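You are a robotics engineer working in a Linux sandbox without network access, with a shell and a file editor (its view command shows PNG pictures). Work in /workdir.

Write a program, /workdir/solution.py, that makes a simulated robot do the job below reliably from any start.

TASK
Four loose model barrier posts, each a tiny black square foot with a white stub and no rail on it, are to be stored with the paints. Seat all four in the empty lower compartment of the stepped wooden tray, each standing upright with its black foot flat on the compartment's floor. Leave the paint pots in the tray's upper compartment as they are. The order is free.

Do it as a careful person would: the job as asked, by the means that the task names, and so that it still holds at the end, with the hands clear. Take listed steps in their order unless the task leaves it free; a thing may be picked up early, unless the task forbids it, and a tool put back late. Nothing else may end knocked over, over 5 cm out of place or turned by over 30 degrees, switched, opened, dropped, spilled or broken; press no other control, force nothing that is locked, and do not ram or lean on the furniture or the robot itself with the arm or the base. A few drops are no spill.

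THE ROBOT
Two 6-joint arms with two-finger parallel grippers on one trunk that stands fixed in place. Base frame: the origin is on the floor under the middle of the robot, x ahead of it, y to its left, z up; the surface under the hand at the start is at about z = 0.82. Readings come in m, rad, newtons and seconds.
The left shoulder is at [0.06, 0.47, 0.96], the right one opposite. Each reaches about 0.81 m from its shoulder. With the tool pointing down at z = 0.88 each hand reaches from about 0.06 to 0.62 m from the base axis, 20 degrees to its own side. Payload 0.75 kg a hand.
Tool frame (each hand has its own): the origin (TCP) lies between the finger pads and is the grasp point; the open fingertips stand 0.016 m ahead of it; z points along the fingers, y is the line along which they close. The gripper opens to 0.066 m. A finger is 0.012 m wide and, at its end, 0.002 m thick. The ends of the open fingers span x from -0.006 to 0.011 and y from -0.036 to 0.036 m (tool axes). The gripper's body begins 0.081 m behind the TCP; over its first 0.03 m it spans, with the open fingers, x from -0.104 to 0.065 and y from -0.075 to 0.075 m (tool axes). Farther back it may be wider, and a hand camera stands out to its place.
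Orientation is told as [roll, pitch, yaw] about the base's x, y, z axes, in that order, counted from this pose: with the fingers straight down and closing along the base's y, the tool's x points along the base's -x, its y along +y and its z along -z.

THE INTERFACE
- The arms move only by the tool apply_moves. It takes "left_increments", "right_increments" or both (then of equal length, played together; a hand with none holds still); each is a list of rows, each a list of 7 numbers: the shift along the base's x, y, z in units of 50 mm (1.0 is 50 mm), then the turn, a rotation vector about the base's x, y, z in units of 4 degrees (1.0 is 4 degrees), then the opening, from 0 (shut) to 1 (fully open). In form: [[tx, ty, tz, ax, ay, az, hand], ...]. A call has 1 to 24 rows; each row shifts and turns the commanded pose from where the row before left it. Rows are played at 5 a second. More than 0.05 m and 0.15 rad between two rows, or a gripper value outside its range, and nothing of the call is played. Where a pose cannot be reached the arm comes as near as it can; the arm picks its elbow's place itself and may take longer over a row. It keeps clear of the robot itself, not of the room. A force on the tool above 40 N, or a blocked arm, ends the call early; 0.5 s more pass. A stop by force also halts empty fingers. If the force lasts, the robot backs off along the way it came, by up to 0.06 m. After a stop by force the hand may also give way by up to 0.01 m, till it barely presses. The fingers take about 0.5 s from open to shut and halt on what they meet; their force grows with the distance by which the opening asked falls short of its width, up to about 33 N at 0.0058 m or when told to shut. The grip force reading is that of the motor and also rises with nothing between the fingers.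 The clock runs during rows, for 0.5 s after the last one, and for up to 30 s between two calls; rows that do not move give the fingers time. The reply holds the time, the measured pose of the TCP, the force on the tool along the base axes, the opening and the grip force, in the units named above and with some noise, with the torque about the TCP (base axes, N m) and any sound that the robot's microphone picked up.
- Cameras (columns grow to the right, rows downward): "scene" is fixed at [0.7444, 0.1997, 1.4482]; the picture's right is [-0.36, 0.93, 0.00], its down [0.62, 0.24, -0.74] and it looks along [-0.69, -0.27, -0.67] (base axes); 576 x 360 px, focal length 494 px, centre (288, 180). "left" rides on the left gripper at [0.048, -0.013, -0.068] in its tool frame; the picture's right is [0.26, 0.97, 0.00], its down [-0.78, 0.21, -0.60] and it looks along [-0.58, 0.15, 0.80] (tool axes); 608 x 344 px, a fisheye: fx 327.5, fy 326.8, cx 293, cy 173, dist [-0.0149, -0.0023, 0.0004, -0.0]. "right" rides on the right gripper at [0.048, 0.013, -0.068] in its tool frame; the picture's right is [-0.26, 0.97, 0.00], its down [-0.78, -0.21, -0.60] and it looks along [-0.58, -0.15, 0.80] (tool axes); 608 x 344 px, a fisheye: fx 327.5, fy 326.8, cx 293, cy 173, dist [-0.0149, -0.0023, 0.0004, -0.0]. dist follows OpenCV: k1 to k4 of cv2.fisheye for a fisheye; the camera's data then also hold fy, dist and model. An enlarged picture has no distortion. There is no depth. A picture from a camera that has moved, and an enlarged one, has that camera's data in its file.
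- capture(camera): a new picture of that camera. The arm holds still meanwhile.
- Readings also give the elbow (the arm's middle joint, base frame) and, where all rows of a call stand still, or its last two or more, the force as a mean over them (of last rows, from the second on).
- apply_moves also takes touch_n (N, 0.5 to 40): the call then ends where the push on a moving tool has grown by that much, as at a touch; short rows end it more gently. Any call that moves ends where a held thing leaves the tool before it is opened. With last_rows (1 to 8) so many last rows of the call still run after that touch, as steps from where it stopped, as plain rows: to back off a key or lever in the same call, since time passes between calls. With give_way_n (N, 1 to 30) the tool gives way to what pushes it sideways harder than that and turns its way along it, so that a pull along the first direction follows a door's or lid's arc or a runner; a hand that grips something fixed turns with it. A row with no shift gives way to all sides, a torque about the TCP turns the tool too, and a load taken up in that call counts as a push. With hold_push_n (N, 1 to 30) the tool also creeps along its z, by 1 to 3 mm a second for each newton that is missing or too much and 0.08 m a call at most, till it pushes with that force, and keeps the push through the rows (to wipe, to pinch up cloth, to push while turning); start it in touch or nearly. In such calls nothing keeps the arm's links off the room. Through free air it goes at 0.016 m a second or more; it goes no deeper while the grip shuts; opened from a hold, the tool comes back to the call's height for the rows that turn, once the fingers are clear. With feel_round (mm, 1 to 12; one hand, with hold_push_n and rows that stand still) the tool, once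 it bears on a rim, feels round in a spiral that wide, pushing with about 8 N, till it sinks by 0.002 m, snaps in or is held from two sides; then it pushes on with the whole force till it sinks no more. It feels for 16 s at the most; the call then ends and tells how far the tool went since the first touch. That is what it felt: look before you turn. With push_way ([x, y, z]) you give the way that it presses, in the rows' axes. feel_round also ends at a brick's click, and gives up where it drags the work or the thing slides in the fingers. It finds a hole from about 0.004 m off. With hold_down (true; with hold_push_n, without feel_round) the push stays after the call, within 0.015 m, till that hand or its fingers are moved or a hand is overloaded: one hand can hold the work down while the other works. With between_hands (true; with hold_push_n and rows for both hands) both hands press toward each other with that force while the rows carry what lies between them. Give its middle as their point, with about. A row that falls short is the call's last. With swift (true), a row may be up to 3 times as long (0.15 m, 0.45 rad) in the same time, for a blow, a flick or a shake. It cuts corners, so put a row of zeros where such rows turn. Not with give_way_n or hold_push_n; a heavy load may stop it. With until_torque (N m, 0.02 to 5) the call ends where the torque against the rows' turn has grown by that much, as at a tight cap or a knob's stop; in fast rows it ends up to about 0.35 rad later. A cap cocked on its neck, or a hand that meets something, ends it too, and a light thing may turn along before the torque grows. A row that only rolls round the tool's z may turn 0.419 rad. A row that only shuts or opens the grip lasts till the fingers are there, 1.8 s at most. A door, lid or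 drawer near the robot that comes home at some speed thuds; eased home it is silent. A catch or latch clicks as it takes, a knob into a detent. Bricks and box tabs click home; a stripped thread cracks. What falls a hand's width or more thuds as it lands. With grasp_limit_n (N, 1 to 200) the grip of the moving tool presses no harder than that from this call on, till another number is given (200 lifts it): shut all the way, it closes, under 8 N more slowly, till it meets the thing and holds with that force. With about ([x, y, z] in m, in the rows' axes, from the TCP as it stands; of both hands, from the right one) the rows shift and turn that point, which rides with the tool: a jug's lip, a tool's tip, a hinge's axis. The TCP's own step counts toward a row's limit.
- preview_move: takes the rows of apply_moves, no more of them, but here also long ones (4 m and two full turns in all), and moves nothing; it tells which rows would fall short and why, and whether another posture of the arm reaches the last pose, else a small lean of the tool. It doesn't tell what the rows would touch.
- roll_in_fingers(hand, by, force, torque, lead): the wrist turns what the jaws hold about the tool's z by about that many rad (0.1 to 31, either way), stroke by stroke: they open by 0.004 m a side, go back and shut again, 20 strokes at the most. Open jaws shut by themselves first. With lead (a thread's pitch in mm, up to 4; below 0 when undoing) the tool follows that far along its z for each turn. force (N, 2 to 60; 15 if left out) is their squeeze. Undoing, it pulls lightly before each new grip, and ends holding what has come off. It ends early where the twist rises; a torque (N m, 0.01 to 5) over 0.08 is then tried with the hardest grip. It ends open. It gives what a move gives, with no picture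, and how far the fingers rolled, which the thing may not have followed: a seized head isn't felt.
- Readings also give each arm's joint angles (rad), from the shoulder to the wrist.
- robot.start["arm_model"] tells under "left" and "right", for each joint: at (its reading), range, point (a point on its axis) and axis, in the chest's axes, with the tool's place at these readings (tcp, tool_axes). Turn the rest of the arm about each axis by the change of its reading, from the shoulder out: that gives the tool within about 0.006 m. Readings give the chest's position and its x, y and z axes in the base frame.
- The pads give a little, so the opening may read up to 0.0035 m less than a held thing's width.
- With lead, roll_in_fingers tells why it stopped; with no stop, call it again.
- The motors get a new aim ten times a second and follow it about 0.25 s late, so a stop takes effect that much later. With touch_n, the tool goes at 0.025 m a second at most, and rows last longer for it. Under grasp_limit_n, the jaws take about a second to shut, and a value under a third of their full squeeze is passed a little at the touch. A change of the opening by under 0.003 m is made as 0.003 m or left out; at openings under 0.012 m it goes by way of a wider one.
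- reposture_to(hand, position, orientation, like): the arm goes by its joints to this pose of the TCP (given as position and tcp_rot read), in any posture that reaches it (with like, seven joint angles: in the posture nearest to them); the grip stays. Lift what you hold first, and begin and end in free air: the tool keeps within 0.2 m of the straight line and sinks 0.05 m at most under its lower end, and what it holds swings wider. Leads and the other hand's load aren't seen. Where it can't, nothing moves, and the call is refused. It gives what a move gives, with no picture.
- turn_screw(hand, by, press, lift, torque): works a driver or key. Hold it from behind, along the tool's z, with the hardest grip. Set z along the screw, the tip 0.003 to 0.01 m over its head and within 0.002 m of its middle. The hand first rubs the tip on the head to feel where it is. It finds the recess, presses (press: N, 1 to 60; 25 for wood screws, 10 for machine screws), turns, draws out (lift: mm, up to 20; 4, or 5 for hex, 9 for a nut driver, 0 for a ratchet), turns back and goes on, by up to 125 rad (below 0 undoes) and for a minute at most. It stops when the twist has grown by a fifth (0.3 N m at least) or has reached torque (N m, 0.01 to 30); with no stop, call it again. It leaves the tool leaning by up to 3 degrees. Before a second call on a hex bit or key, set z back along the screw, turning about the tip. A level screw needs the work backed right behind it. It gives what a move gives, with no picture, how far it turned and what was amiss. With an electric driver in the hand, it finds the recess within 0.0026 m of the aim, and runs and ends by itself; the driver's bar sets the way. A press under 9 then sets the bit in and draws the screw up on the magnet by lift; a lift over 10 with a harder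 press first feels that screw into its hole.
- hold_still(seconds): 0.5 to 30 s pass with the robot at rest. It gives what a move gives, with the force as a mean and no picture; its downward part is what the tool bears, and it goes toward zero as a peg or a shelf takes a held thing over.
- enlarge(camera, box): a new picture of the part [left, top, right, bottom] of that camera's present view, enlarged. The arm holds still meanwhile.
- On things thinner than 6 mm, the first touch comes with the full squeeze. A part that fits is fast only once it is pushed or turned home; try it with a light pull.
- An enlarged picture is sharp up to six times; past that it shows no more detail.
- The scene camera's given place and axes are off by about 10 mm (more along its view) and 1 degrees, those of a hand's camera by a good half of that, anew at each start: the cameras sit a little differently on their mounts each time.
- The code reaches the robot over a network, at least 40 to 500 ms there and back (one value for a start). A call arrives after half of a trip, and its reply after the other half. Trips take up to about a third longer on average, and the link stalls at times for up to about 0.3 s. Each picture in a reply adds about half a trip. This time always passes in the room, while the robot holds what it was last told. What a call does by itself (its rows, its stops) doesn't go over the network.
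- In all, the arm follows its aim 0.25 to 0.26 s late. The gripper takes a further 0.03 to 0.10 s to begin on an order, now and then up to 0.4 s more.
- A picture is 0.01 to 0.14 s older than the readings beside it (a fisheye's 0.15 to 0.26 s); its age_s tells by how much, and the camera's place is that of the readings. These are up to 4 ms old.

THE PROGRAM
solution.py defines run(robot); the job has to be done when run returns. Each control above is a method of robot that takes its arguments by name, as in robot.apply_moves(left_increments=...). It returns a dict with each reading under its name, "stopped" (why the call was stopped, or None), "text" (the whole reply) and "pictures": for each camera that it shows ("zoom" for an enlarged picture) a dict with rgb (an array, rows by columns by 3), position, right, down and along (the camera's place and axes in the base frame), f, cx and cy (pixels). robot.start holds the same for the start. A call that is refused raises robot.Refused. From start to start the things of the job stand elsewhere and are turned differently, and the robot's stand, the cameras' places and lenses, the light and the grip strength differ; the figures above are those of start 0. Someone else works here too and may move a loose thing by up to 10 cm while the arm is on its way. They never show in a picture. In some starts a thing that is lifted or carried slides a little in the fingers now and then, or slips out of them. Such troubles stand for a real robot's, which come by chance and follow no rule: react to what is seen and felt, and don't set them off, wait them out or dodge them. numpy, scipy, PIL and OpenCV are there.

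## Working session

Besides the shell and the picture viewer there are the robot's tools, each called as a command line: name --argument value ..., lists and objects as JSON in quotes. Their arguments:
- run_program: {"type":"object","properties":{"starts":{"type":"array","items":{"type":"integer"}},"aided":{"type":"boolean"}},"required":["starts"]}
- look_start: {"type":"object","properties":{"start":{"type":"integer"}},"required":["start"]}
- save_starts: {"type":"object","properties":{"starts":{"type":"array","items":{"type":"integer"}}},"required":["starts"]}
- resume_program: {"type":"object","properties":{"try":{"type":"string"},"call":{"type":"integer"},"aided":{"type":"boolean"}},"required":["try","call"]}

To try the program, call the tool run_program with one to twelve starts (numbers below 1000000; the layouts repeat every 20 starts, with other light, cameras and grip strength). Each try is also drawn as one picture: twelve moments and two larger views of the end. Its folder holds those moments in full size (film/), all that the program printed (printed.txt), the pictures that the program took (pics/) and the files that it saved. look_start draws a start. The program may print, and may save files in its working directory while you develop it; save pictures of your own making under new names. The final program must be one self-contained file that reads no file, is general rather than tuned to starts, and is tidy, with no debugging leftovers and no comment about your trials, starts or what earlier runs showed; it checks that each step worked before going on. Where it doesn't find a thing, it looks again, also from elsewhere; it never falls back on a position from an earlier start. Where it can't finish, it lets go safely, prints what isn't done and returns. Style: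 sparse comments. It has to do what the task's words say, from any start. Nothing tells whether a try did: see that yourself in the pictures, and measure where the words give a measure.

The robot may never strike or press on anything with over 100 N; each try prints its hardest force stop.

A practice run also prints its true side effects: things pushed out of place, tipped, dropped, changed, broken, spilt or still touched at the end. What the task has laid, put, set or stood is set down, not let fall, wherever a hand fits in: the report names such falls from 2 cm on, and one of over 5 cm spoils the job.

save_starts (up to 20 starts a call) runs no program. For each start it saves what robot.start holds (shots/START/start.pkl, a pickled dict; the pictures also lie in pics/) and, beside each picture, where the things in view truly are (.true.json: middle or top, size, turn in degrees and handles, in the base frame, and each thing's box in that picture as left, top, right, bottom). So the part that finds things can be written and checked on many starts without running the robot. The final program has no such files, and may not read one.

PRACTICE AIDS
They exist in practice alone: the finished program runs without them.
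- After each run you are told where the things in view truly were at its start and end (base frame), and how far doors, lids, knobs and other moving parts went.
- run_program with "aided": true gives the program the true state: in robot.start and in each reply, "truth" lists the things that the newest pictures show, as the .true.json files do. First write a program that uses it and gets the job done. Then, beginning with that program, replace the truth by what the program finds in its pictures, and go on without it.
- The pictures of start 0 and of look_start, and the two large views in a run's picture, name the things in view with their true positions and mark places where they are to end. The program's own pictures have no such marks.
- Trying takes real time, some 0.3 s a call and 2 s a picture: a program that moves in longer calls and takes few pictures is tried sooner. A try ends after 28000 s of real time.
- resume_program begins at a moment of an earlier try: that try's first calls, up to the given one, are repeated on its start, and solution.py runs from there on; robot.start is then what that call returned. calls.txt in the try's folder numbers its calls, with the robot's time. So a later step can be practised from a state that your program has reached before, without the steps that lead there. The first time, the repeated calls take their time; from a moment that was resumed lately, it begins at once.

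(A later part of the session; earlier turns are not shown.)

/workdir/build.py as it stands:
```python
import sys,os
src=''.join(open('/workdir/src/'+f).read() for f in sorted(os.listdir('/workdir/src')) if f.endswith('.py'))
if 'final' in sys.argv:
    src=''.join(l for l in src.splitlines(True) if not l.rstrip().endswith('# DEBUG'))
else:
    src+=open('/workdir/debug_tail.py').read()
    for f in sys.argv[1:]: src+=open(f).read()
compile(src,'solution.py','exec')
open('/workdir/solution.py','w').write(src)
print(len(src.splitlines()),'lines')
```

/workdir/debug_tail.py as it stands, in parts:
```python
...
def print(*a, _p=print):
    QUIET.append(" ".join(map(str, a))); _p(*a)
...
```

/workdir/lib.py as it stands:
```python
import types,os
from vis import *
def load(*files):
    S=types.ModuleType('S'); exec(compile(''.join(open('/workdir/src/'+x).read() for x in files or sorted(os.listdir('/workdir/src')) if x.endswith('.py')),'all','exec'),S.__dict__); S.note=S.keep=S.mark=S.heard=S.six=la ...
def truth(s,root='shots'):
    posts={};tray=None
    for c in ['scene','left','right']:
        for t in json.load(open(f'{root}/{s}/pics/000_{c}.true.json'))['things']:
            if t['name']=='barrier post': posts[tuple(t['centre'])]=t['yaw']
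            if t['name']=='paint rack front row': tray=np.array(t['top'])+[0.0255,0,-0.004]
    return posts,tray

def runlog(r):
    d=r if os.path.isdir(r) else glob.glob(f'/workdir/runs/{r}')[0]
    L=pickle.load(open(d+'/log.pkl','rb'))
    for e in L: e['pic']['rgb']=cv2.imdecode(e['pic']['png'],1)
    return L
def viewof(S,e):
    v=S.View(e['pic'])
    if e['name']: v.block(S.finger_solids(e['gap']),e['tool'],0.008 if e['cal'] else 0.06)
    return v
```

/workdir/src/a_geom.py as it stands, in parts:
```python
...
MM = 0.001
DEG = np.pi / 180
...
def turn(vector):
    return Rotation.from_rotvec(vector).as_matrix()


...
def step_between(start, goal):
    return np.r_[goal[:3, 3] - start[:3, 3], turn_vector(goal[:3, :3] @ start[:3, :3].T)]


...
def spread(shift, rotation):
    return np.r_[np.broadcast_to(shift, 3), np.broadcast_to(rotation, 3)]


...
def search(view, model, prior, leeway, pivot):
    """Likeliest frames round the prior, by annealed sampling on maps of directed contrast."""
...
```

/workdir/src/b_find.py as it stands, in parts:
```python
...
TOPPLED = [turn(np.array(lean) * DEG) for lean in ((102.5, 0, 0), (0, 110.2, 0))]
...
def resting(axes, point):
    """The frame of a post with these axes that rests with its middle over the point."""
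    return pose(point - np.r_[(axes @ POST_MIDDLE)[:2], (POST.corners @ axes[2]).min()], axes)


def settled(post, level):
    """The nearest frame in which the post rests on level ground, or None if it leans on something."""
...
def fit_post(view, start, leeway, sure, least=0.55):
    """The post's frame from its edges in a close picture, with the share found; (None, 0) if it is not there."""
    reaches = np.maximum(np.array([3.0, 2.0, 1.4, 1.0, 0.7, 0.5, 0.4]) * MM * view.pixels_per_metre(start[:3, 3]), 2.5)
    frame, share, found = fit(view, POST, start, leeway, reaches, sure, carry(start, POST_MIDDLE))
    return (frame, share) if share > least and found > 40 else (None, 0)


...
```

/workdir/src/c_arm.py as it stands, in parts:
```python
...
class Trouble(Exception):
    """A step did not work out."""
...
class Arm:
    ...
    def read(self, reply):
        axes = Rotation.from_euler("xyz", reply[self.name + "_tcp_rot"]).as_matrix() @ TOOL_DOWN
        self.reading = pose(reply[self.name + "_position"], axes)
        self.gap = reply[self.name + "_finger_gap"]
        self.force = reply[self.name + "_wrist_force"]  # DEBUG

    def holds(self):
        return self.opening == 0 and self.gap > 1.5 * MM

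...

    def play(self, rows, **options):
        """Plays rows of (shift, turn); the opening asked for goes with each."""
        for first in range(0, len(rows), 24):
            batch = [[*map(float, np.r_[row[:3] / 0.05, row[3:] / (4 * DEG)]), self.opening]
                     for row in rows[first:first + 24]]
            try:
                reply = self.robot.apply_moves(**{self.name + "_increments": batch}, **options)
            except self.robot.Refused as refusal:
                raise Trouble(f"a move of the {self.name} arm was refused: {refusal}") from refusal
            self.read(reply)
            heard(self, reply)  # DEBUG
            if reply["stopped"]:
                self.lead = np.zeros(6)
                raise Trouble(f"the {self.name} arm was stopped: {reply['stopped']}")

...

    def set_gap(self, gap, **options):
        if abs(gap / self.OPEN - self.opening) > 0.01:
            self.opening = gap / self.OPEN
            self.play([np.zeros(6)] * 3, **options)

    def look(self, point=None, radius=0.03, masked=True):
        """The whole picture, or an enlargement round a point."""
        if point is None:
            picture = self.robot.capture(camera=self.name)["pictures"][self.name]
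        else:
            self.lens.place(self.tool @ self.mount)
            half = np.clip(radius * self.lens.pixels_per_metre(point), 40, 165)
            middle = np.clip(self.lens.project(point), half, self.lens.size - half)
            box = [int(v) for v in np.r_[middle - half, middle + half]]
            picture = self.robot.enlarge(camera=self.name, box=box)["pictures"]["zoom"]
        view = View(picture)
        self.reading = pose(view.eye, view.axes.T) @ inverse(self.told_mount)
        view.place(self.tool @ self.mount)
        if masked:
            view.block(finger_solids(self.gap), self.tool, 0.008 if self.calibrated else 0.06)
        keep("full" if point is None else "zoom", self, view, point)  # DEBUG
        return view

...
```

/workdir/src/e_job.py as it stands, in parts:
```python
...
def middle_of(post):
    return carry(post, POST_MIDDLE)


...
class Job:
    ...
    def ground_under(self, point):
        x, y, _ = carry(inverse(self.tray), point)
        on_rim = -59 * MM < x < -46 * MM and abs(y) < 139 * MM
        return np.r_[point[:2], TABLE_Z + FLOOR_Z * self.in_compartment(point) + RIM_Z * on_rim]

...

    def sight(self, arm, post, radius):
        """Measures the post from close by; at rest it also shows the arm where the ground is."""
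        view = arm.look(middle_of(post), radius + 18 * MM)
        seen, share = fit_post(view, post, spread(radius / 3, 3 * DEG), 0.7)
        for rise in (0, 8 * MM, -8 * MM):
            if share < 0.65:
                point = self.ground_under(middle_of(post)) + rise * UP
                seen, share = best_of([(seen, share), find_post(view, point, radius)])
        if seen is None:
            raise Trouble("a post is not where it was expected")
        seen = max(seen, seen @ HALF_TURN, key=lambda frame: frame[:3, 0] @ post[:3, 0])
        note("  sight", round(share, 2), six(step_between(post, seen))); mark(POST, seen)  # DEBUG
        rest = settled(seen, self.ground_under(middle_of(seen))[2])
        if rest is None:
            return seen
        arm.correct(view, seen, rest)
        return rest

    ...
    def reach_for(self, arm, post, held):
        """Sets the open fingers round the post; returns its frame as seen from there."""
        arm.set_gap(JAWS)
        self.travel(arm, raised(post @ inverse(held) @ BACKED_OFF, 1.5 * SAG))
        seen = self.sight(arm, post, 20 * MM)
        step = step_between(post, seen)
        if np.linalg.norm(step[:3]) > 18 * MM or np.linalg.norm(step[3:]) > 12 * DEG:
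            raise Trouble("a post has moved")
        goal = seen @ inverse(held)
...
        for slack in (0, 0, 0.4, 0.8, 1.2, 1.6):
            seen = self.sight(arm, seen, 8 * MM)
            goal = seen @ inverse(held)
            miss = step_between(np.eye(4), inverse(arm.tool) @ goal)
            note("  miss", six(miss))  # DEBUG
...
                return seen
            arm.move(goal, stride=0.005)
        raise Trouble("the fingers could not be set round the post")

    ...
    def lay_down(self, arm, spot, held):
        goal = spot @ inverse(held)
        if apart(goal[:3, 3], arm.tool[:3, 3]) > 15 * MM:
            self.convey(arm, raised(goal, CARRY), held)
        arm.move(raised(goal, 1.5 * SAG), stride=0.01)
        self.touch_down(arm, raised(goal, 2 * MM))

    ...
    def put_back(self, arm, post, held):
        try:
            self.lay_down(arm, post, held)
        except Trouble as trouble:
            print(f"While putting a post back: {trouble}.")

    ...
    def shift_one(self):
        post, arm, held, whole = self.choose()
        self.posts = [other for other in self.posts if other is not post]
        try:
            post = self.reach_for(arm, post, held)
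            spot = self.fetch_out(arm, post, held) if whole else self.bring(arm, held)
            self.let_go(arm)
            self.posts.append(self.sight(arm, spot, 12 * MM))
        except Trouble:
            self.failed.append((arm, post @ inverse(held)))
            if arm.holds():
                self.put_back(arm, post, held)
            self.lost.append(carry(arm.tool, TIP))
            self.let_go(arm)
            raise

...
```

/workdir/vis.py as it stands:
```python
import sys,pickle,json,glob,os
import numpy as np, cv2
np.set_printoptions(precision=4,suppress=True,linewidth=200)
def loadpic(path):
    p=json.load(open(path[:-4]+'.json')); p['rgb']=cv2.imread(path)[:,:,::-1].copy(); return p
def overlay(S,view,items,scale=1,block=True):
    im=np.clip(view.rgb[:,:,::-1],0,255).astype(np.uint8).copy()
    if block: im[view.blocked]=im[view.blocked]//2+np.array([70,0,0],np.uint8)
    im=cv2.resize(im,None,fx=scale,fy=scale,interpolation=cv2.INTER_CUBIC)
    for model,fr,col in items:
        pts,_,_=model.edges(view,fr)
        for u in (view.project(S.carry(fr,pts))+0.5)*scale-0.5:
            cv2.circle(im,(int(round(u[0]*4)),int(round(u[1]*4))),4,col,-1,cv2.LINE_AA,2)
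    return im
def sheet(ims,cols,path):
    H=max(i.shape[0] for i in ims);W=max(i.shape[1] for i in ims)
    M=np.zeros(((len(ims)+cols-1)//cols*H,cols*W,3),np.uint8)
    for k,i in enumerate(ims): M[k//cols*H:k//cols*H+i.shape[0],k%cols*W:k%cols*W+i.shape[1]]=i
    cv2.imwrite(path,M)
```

View /workdir/pics/show.png

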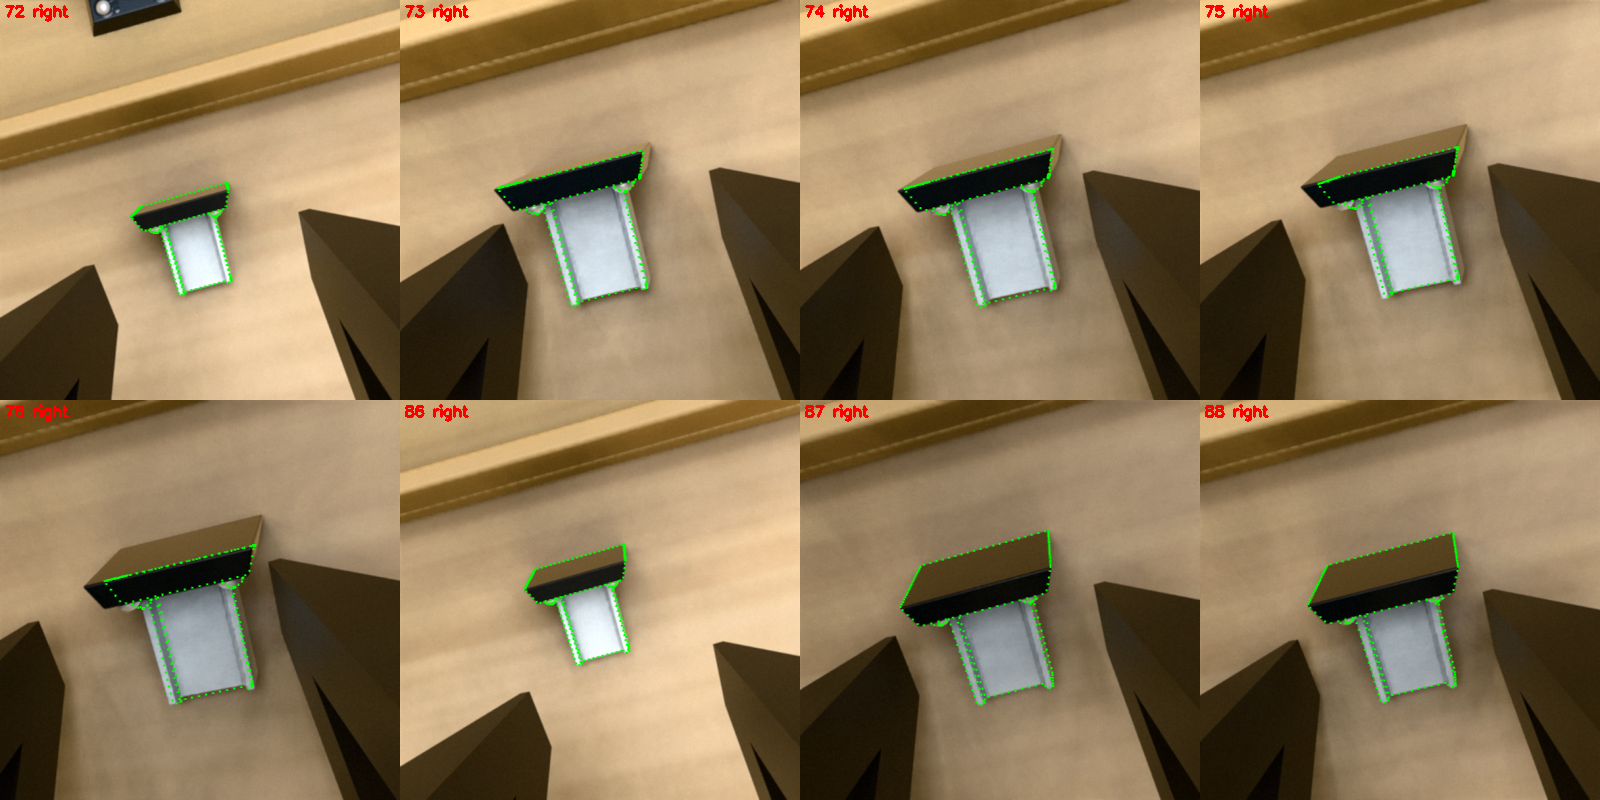

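```bash
cd /workdir && cat > q46.py <<'EOF'
import glob,re,numpy as np
rows={'first':[],'fine':[],'after':[]}
for f in sorted(glob.glob('runs/01[5-9]_start*/notes.txt')+glob.glob('runs/0[2-9]*_start*/notes.txt')):
    N=open(f).read().splitlines(); ch0=''
    for i,l in enumerate(N):
        if 'choose' in l: ch0=l.split('choose')[1][:36]
        if ' sight ' in l:
            ch=np.array(re.search(r'\[(.*?)\]',l).group(1).split(),float)
            k='first' if 'choose' in N[i-1] else 'fine' if i+1<len(N) and 'miss' in N[i+1] else 'after'
            rows[k].append((f[5:-10],np.linalg.norm(ch[:3]),np.linalg.norm(ch[3:]),l,ch0))
for k,R in rows.items():
    print(k,len(R))
    for r in sorted(R,key=lambda r:-r[1])[:6]+sorted(R,key=lambda r:-r[2])[:8]: print('  ',r[0],r[3],r[4])
EOF
python3 q46.py
```

```text
first 139
   016_start14 273s v54   sight 0.81 [-16.3 0.1 -6.9 1.0 3.6 2.1]  <375 -239 820 h87 t0.0> 1.5 right l
   017_start14 287s v59   sight 0.76 [-15.3 -0.7 -7.5 0.9 3.5 1.9]  <374 -240 820 h87 t0.0> 1.6 right l
   018_start5 848s v147   sight 0.72 [14.5 -6.1 4.9 -0.3 -1.4 -1.6]  <367 60 830 h-19 t102.5> 24.5 right
   018_start5 698s v126   sight 0.74 [13.9 -6.3 5.4 -0.3 -1.5 -1.7]  <358 67 830 h-15 t102.5> 24.6 right
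   018_start5 545s v96   sight 0.69 [14.5 -4.3 4.6 -0.3 -1.2 -1.6]  <347 78 830 h-11 t102.5> 24.5 right
   018_start5 154s v29   sight 0.77 [8.2 3.0 10.3 -0.0 -0.2 0.7]  <378 224 820 h143 t0.0> 0.4 left le
   016_start14 273s v54   sight 0.81 [-16.3 0.1 -6.9 1.0 3.6 2.1]  <375 -239 820 h87 t0.0> 1.5 right l
   017_start14 287s v59   sight 0.76 [-15.3 -0.7 -7.5 0.9 3.5 1.9]  <374 -240 820 h87 t0.0> 1.6 right l
   015_start10 130s v21   sight 0.84 [3.3 5.3 -2.3 2.4 1.8 2.5]  <314 92 820 h74 t0.0> 0.4 left lean
   017_start17 128s v35   sight 0.84 [-8.8 2.8 -1.9 0.5 3.3 1.4]  <392 -179 820 h101 t0.0> 1.7 right 
   018_start8 391s v75   sight 0.66 [2.7 2.8 1.0 -2.1 2.9 -0.2]  <321 -74 830 h47 t102.5> 35.1 right
   018_start5 385s v70   sight 0.65 [7.8 -1.1 6.0 2.8 1.5 0.3]  <347 82 830 h-10 t102.5> 16.5 right
   018_start15 416s v80   sight 0.78 [5.9 -0.6 -1.7 -2.9 -1.2 -0.1]  <338 192 829 h74 t110.2> 29.2 left 
   019_start2 381s v61   sight 0.8 [-3.2 -0.0 4.3 -1.1 1.7 2.4]  <249 -243 820 h59 t0.0> 0.4 right l
fine 306
   019_start19 397s v75   sight 0.7 [1.4 0.2 -8.0 0.7 2.6 0.1]  <419 -77 829 h1 t110.2> 29.1 right 
   018_start15 421s v81   sight 0.69 [-1.7 -2.9 3.3 3.2 -1.0 1.0]  <338 192 829 h74 t110.2> 29.2 left 
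   018_start8 396s v76   sight 0.74 [-2.6 -2.9 -0.5 2.9 -2.2 -0.9]  <321 -74 830 h47 t102.5> 35.1 right
   019_start19 393s v73   sight 0.85 [0.1 2.0 -3.1 3.0 3.1 1.1]  <419 -77 829 h1 t110.2> 29.1 right 
   017_start14 293s v60   sight 0.79 [-1.0 2.8 1.3 0.4 0.3 0.8]  <374 -240 820 h87 t0.0> 1.6 right l
   016_start2 226s v42   sight 0.78 [-1.5 2.4 0.1 0.1 0.9 0.8]  <248 -243 820 h59 t0.0> 1.2 right l
   018_start5 397s v71   sight 0.79 [-0.3 1.0 -0.0 -1.8 -4.1 -1.7]  <347 82 830 h-10 t102.5> 16.5 right
   019_start19 597s v115   sight 0.78 [-0.0 0.1 1.6 -2.9 -3.4 -0.4]  <370 -149 829 h-27 t110.2> 29 right
   019_start19 393s v73   sight 0.85 [0.1 2.0 -3.1 3.0 3.1 1.1]  <419 -77 829 h1 t110.2> 29.1 right 
   019_start2 476s v85   sight 0.87 [0.1 0.3 -1.3 2.3 3.5 0.7]  <321 -97 829 h-8 t110.2> 34.2 right
   019_start2 478s v86   sight 0.82 [0.4 -1.3 0.8 -1.7 -3.7 -0.4]  <321 -97 829 h-8 t110.2> 34.2 right
   019_start19 595s v114   sight 0.86 [-0.8 1.4 -1.4 3.3 1.8 0.8]  <370 -149 829 h-27 t110.2> 29 right
   018_start8 396s v76   sight 0.74 [-2.6 -2.9 -0.5 2.9 -2.2 -0.9]  <321 -74 830 h47 t102.5> 35.1 right
   018_start15 421s v81   sight 0.69 [-1.7 -2.9 3.3 3.2 -1.0 1.0]  <338 192 829 h74 t110.2> 29.2 left 
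after 108
   019_start19 583s v112   sight 0.95 [-6.2 0.5 -0.5 -0.3 -0.8 -27.2]  <453 -138 833 h-179 t110.2> 54.1 ri
   019_start5 634s v120   sight 0.75 [-0.3 -4.7 1.1 0.5 -0.7 -0.2]  <325 98 829 h10 t110.2> 31.5 left l
   016_start4 278s v55   sight 0.81 [1.3 4.5 1.0 -0.0 0.1 0.3]  <293 -95 820 h125 t0.0> 1.2 right l
   019_start3 545s v105   sight 0.8 [4.3 -1.6 -0.1 0.2 -0.3 -0.6]  <331 151 829 h-2 t110.2> 31.4 left 
   016_start8 129s v31   sight 0.86 [1.3 4.1 0.3 0.4 -0.2 0.1]  <284 27 820 h-2 t0.0> 0.4 right lea
   019_start3 379s v68   sight 0.72 [1.9 -3.5 0.4 -0.2 0.4 0.0]  <314 92 820 h50 t0.0> 1.4 left lean
   019_start19 583s v112   sight 0.95 [-6.2 0.5 -0.5 -0.3 -0.8 -27.2]  <453 -138 833 h-179 t110.2> 54.1 ri
   019_start5 583s v109   sight 0.97 [-1.4 1.2 -0.6 0.1 -1.3 10.0]  <409 85 833 h-179 t110.2> 53.4 left
   019_start3 504s v93   sight 0.96 [-0.4 0.7 -1.0 -0.8 -1.3 -2.1]  <408 141 833 h180 t110.2> 55.2 left
   016_start2 159s v28   sight 0.75 [-0.3 -0.5 0.2 -0.0 0.2 -1.2]  <282 102 820 h41 t0.0> 0.4 left lea
   015_start10 154s v30   sight 0.73 [-0.9 -3.2 0.0 -0.2 0.8 -0.7]  <314 92 820 h74 t0.0> 0.4 left lean
   016_start3 175s v42   sight 0.76 [1.2 -0.1 0.7 0.1 0.4 -0.9]  <342 -148 820 h152 t0.0> 1.7 right 
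   015_start6 248s v55   sight 0.67 [0.9 3.0 0.8 -0.1 0.9 0.3]  <315 -77 820 h93 t0.0> 0.4 right le
   019_start2 511s v95   sight 0.77 [0.4 0.3 0.5 0.3 0.7 0.5]  <321 -97 829 h-8 t110.2> 34.2 right
```

```bash
cd /workdir && cat > q47.py <<'EOF'
from lib import *
S=load(); MM=1e-3; DEG=np.pi/180
six=lambda s:"[" + " ".join(f"{v:.1f}" for v in np.r_[s[:3] * 1e3, np.degrees(s[3:])]) + "]"
for run,vs,h,att in (('019_start19',(73,74),1,1),('018_start15',(81,),74,1),('018_start8',(76,),47,0),('018_start5',(71,),-10,0),('019_start19',(114,115),-27,1),('019_start2',(85,),-8,1)):
    L=runlog(run)
    for k in vs:
        e=L[k]; v=viewof(S,e)
        best=None
        for flip in (0,1):
            A=S.TOPPLED[att]@S.turn(S.UP*np.pi*flip); A=S.turn(S.UP*(h*DEG-np.arctan2(A[1,0],A[0,0])))@A
            P=S.resting(A,np.r_[e['point'][:2],.82])
            r=[S.fit_post(v,P,S.spread(sh*MM,ro*DEG),0.7) if flip==0 or 1 else None for sh,ro in ((2.7,3),(2,1),(1.5,.4))]
            if r[0][0] is not None and (best is None or r[0][1]>best[1][0][1]): best=P,r
        print(run,k,*[f'{s:.2f} '+(six(S.step_between(best[0],f)) if f is not None else '-') for f,s in best[1]],sep='  ')
EOF
python3 q47.py
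```

```text
019_start19  73  0.60 [-0.1 1.7 -0.9 1.6 0.3 1.5]  0.70 [-0.2 1.4 -0.6 -0.8 0.3 0.2]  0.62 [-0.2 1.3 -0.4 -0.2 0.1 0.1]
019_start19  74  0.73 [-0.1 0.3 -1.4 0.9 2.8 1.9]  0.00 -  0.00 -
018_start15  81  0.77 [-1.6 -3.0 3.6 3.6 -0.6 0.4]  0.00 -  0.00 -
018_start8  76  0.73 [-2.6 -2.9 -0.5 2.9 -2.2 -0.7]  0.00 -  0.00 -
018_start5  71  0.79 [-0.3 1.0 -0.0 -1.8 -4.1 -1.4]  0.00 -  0.00 -
019_start19  114  0.85 [-0.8 1.4 -1.5 3.3 1.8 1.1]  0.76 [-0.9 1.0 0.6 -0.3 -1.0 0.3]  0.56 [-0.8 1.0 0.1 -0.1 -0.2 -0.0]
019_start19  115  0.87 [-0.0 0.1 1.6 -3.5 -2.9 0.2]  0.00 -  0.00 -
019_start2  85  0.87 [0.1 0.3 -1.3 2.3 3.5 0.7]  0.74 [0.3 0.0 0.1 0.1 -0.1 0.0]  0.75 [0.3 0.1 0.1 0.0 -0.0 0.0]
```

```bash
cd /workdir && python3 - <<'EOF'
def sub(p,a,b):
    s=open(p).read(); assert s.count(a)==1,(p,a,s.count(a)); open(p,'w').write(s.replace(a,b))
p='src/e_job.py'
sub(p,'''    def sight(self, arm, post, radius):
        """Measures the post from close by; at rest it also shows the arm where the ground is."""''','''    def sight(self, arm, post, radius, swing):
        """Measures the post from close by; at rest it also shows the arm where the ground is."""''')
sub(p,'''        rest = settled(seen, self.ground_under(middle_of(seen))[2])
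        if rest is None:
            return seen
''','''        if np.any(np.linalg.norm(step_between(post, seen).reshape(2, 3), axis=1) > (radius, swing)):
            raise Trouble("a post has moved")
        rest = settled(seen, self.ground_under(middle_of(seen))[2])
        if rest is None:
            return seen
''')
sub(p,'''        seen = self.sight(arm, post, 20 * MM)
        step = step_between(post, seen)
        if np.linalg.norm(step[:3]) > 18 * MM or np.linalg.norm(step[3:]) > 12 * DEG:
            raise Trouble("a post has moved")
''','''        seen = self.sight(arm, post, 22 * MM, 12 * DEG)
''')
sub(p,'self.sight(arm, seen, 8 * MM)','self.sight(arm, seen, 7 * MM, 6 * DEG)')
sub(p,'self.sight(arm, spot, 12 * MM)','self.sight(arm, spot, 14 * MM, np.pi)')
EOF
python3 build.py; sed -n '/^class Job/,$p' src/e_job.py | sed -n '125,330p'
```

```text
1222 lines
                return
            close = arm.look(spot + POST_MIDDLE, 0.04)
            post = None if has_rail(close, spot + POST_MIDDLE) else find_post(close, spot, 12 * MM)[0]
            note("  spot", spot, post)  # DEBUG
            if post is not None and not self.knows(middle_of(post)):
                rest = settled(post, self.ground_under(middle_of(post))[2])
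                self.posts.append(post if rest is None or tilt(post) > 4 * DEG > tilt(rest) else rest)

    def knows(self, point):
        return any(apart(middle_of(post), point) < 15 * MM for post in self.posts)

    def survey(self):
        """Finds the posts afresh: first where they were, then over the whole table."""
        hints = self.lost + [middle_of(post) for post in self.posts]
        self.posts, self.lost = [], []
        for hint in hints:
            if len(self.posts) < COUNT and not self.knows(hint):
                arm = self.arms[int(hint[1] < 0)]
                self.scan(arm, tool_pose(np.r_[hint[0] - 0.11, hint[1], 1.03], 0, -3 * DEG), hints, 0.62)
        for stands, least_likeness in ((SWEEP[:3], 0.62), (SWEEP[3:], 0.62), (CLOSER_SWEEP, 0.5)):
            for arm, stand in itertools.product(self.arms, stands):
                if len(self.posts) < COUNT:
                    self.scan(arm, station(arm, *stand), hints, least_likeness)

    def sight(self, arm, post, radius, swing):
        """Measures the post from close by; at rest it also shows the arm where the ground is."""
        view = arm.look(middle_of(post), radius + 18 * MM)
        seen, share = fit_post(view, post, spread(radius / 3, 3 * DEG), 0.7)
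        for rise in (0, 8 * MM, -8 * MM):
            if share < 0.65:
                point = self.ground_under(middle_of(post)) + rise * UP
                seen, share = best_of([(seen, share), find_post(view, point, radius)])
        if seen is None:
            raise Trouble("a post is not where it was expected")
        seen = max(seen, seen @ HALF_TURN, key=lambda frame: frame[:3, 0] @ post[:3, 0])
        note("  sight", round(share, 2), six(step_between(post, seen))); mark(POST, seen)  # DEBUG
        if np.any(np.linalg.norm(step_between(post, seen).reshape(2, 3), axis=1) > (radius, swing)):
            raise Trouble("a post has moved")
        rest = settled(seen, self.ground_under(middle_of(seen))[2])
        if rest is None:
            return seen
        arm.correct(view, seen, rest)
        return rest

    def in_hand(self, arm, held):
        """The held post's frame in the tool's, as it is now: it can only slide and pitch between the pads."""
        if not arm.holds():
            raise Trouble("the post is no longer between the fingers")
        view = arm.look(middle_of(arm.tool @ held), 26 * MM)
        view.place(arm.mount)
        view.up = UP @ arm.tool[:3, :3]
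        leeway = spread(np.array([4, 0.7, 4]) * MM, np.array([1, 12, 1]) * DEG)
        seen, share = fit_post(view, held, leeway, 0.72)
        if seen is None:  # in deep shadow, fewer edges will do if they are where they were
            seen, share = fit_post(view, held, leeway, 0, least=0.45)
        if seen is None:
            raise Trouble("the post is not seen between the fingers")
        note("  held", round(share, 2), six(step_between(held, seen)), "gap", arm.gap); mark(POST, seen)  # DEBUG
        return seen

    def take_bearings(self, arm, held):
        """Corrects the readings by what shows of the tray past the held post."""
        view = arm.look()
        view.block([POST.corners], arm.tool @ held, 0.02)
        found = self.anchor(arm, view)
        mark(TRAY, self.tray)  # DEBUG
        return found

    # ------------------------------------------------------------ handling

    def choose(self):
        """The next (post, arm, held, whole): a crowded post waits for its neighbours, a whole grip comes last."""
        arms, best = [arm for arm in self.arms if arm.calibrated], (np.inf, None)
        for whole, post in itertools.product((False, True), self.loose()):
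            if best[0] > 3 + 50 * whole:
                cost, way = plan_grip(arms, post, self.tray, self.obstacles(post), self.failed, whole)
                if cost + 50 * whole < best[0]:
                    best = cost + 50 * whole, (post, *way, whole)
        if best[1] is None:
            raise Trouble("no loose post can be taken")
        note("choose", best[1][0], round(best[0], 1), best[1][1].name, "lean", round(-np.degrees(np.arcsin(best[1][2][0, 2]))), "narrow", abs(best[1][2][1, 0]) > 0.7, "whole", best[1][3])  # DEBUG
        return best[1]

    def reach_for(self, arm, post, held):
        """Sets the open fingers round the post; returns its frame as seen from there."""
        arm.set_gap(JAWS)
        self.travel(arm, raised(post @ inverse(held) @ BACKED_OFF, 1.5 * SAG))
        seen = self.sight(arm, post, 22 * MM, 12 * DEG)
        goal = seen @ inverse(held)
        arm.move(goal @ pose(0.65 * BACKED_OFF[:3, 3]), raised(goal, 5 * MM), stride=0.01)
        for slack in (0, 0, 0.4, 0.8, 1.2, 1.6):
            seen = self.sight(arm, seen, 7 * MM, 6 * DEG)
            goal = seen @ inverse(held)
            miss = step_between(np.eye(4), inverse(arm.tool) @ goal)
            note("  miss", six(miss))  # DEBUG
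            if np.all(np.abs(miss) < spread(np.add([1.6, 2.2, 1.8], slack) * MM, 3.5 * DEG)):
                return seen
            arm.move(goal, stride=0.005)
        raise Trouble("the fingers could not be set round the post")

    def take(self, arm, thinnest, thickest):
        arm.set_gap(0, grasp_limit_n=GRIP_N)
        note("  shut", arm.gap, thinnest, thickest)  # DEBUG
        if not thinnest < arm.gap < thickest:
            raise Trouble("the fingers did not shut on the post as meant")
        arm.move(raised(arm.tool, CARRY), stride=0.01)

    def target(self, plan, arm, held, *more):
        cost, spot = plan(arm, held, self.tray, self.obstacles(), *more)
        if spot is None:
            raise Trouble("there is no place to set the post down")
        note("target", spot, round(cost, 1))  # DEBUG
        return self.tray @ spot

    def touch_down(self, arm, goal):
        """Lowers the hand past the goal until the ground holds it up."""
        goal, shortfall = raised(goal, -2.5 * MM), 0
        for _ in range(7):
            arm.move(goal, stride=0.004)
            shortfall += arm.tool[2, 3] - goal[2, 3]
            note("  down", six(step_between(goal, arm.tool)), arm.force)  # DEBUG
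            if shortfall > 3.5 * MM:
                break
            goal = raised(arm.tool, -3 * MM)

    def bring(self, arm, held):
        """Takes the post by its stub and stands it on its place; returns the frame that it has there."""
        width = np.ptp(carry(held, STUB)[:, 1])
        self.take(arm, width - 4 * MM, width + 1.5 * MM)
        held = self.in_hand(arm, held)
        spot = self.target(plan_standing, arm, held)
        short = pose(self.tray[:3, :3] @ (-12 * MM, 0, CARRY - FLOOR_Z))
        self.convey(arm, short @ spot @ inverse(held), held)
        if not self.take_bearings(arm, held) and self.in_compartment(spot[:3, 3]):
            raise Trouble("the tray is not where it was expected")
        for _ in range(3):
            before, held = held, self.in_hand(arm, held)
            if np.any(np.abs(step_between(before, held)) > spread(3 * MM, 4 * DEG)):
                spot = self.target(plan_standing, arm, held)
                self.convey(arm, raised(spot @ inverse(held), CARRY - FLOOR_Z), held)
            goal = spot @ inverse(held)
            arm.move(raised(goal, max(26 * MM, arm.tool[2, 3] - goal[2, 3] - 5 * MM)), raised(goal, 9 * MM), stride=0.01)
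            self.take_bearings(arm, held)
            held = self.in_hand(arm, held)
            note("  miss", six(step_between(arm.tool @ held, spot)))  # DEBUG
            self.touch_down(arm, spot @ inverse(held))
            self.take_bearings(arm, held)
            miss = step_between(arm.tool @ self.in_hand(arm, held), spot)
            note("  miss", six(miss))  # DEBUG
            if np.all(np.abs(miss) < spread(np.array([8, 7, 5]) * MM, np.array([7, 7, 15]) * DEG)):
                return resting(turn(UP * heading(spot)), self.ground_under(middle_of(spot)))
            arm.move(raised(arm.tool, CARRY - FLOOR_Z), stride=0.01)
        raise Trouble("the post could not be set down level")

    def lay_down(self, arm, spot, held):
        goal = spot @ inverse(held)
        if apart(goal[:3, 3], arm.tool[:3, 3]) > 15 * MM:
            self.convey(arm, raised(goal, CARRY), held)
        arm.move(raised(goal, 1.5 * SAG), stride=0.01)
        self.touch_down(arm, raised(goal, 2 * MM))

    def fetch_out(self, arm, post, held):
        """Lifts a post whose stub is hard to get at to the open table; returns the frame that it has there."""
        self.take(arm, 3 * MM, JAWS - 3 * MM)
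        spot = self.target(plan_laying, arm, held, post)
        self.lay_down(arm, spot, held)
        return spot

    def put_back(self, arm, post, held):
        try:
            self.lay_down(arm, post, held)
        except Trouble as trouble:
            print(f"While putting a post back: {trouble}.")

    def let_go(self, arm):
        arm.set_gap(JAWS)
        arm.move(arm.within_reach(arm.tool @ BACKED_OFF), stride=0.01)

    def shift_one(self):
        post, arm, held, whole = self.choose()
        self.posts = [other for other in self.posts if other is not post]
        try:
            post = self.reach_for(arm, post, held)
            spot = self.fetch_out(arm, post, held) if whole else self.bring(arm, held)
            self.let_go(arm)
            self.posts.append(self.sight(arm, spot, 14 * MM, np.pi))
        except Trouble:
            self.failed.append((arm, post @ inverse(held)))
            if arm.holds():
                self.put_back(arm, post, held)
            self.lost.append(carry(arm.tool, TIP))
            self.let_go(arm)
            raise

    def work(self):
        """Goes on until a fresh look finds no loose post; any trouble leads to a fresh look, too."""
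        for _ in range(12):
            try:
                self.locate_tray()
                for arm in self.arms:
                    self.prepare(arm)
                self.survey()
                note("survey", *self.posts)  # DEBUG
                if not self.loose():
                    return
                for _ in range(2 * COUNT):
```

```bash
cd /workdir && python3 - <<'EOF'
def sub(p,a,b):
    s=open(p).read(); assert s.count(a)==1,(p,a,s.count(a)); open(p,'w').write(s.replace(a,b))
p='src/c_arm.py'
sub(p,'''    def play(self, rows, **options):''','''    def order(self, control, **arguments):
        try:
            return getattr(self.robot, control)(**arguments)
        except self.robot.Refused as refusal:
            raise Trouble(f"{control} was refused: {refusal}") from refusal

    def play(self, rows, **options):''')
sub(p,'''            try:
                reply = self.robot.apply_moves(**{self.name + "_increments": batch}, **options)
            except self.robot.Refused as refusal:
                raise Trouble(f"a move of the {self.name} arm was refused: {refusal}") from refusal
''','''            reply = self.order("apply_moves", **{self.name + "_increments": batch}, **options)
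''')
sub(p,'''self.robot.capture(camera=self.name)''','''self.order("capture", camera=self.name)''')
sub(p,'''self.robot.enlarge(camera=self.name, box=box)''','''self.order("enlarge", camera=self.name, box=box)''')
sub(p,'''    def set_gap(self, gap, **options):
        if abs(gap / self.OPEN - self.opening) > 0.01:
            self.opening = gap / self.OPEN
            self.play([np.zeros(6)] * 3, **options)
''','''    def pause(self, **options):
        self.play([np.zeros(6)] * 3, **options)

    def set_gap(self, gap, **options):
        if abs(gap / self.OPEN - self.opening) > 0.01:
            self.opening = gap / self.OPEN
            self.pause(**options)
''')
p='src/e_job.py'
sub(p,'''        try:
            self.lay_down(arm, post, held)
        except''','''        """Returns the post to where it was taken, if the fingers still have it once they are at rest."""
        try:
            arm.pause()
            if arm.holds():
                self.lay_down(arm, post, held)
        except''')
sub(p,'''            if arm.holds():
                self.put_back(arm, post, held)
''','''            self.put_back(arm, post, held)
''')
EOF
python3 build.py
```

```text
1230 lines
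```

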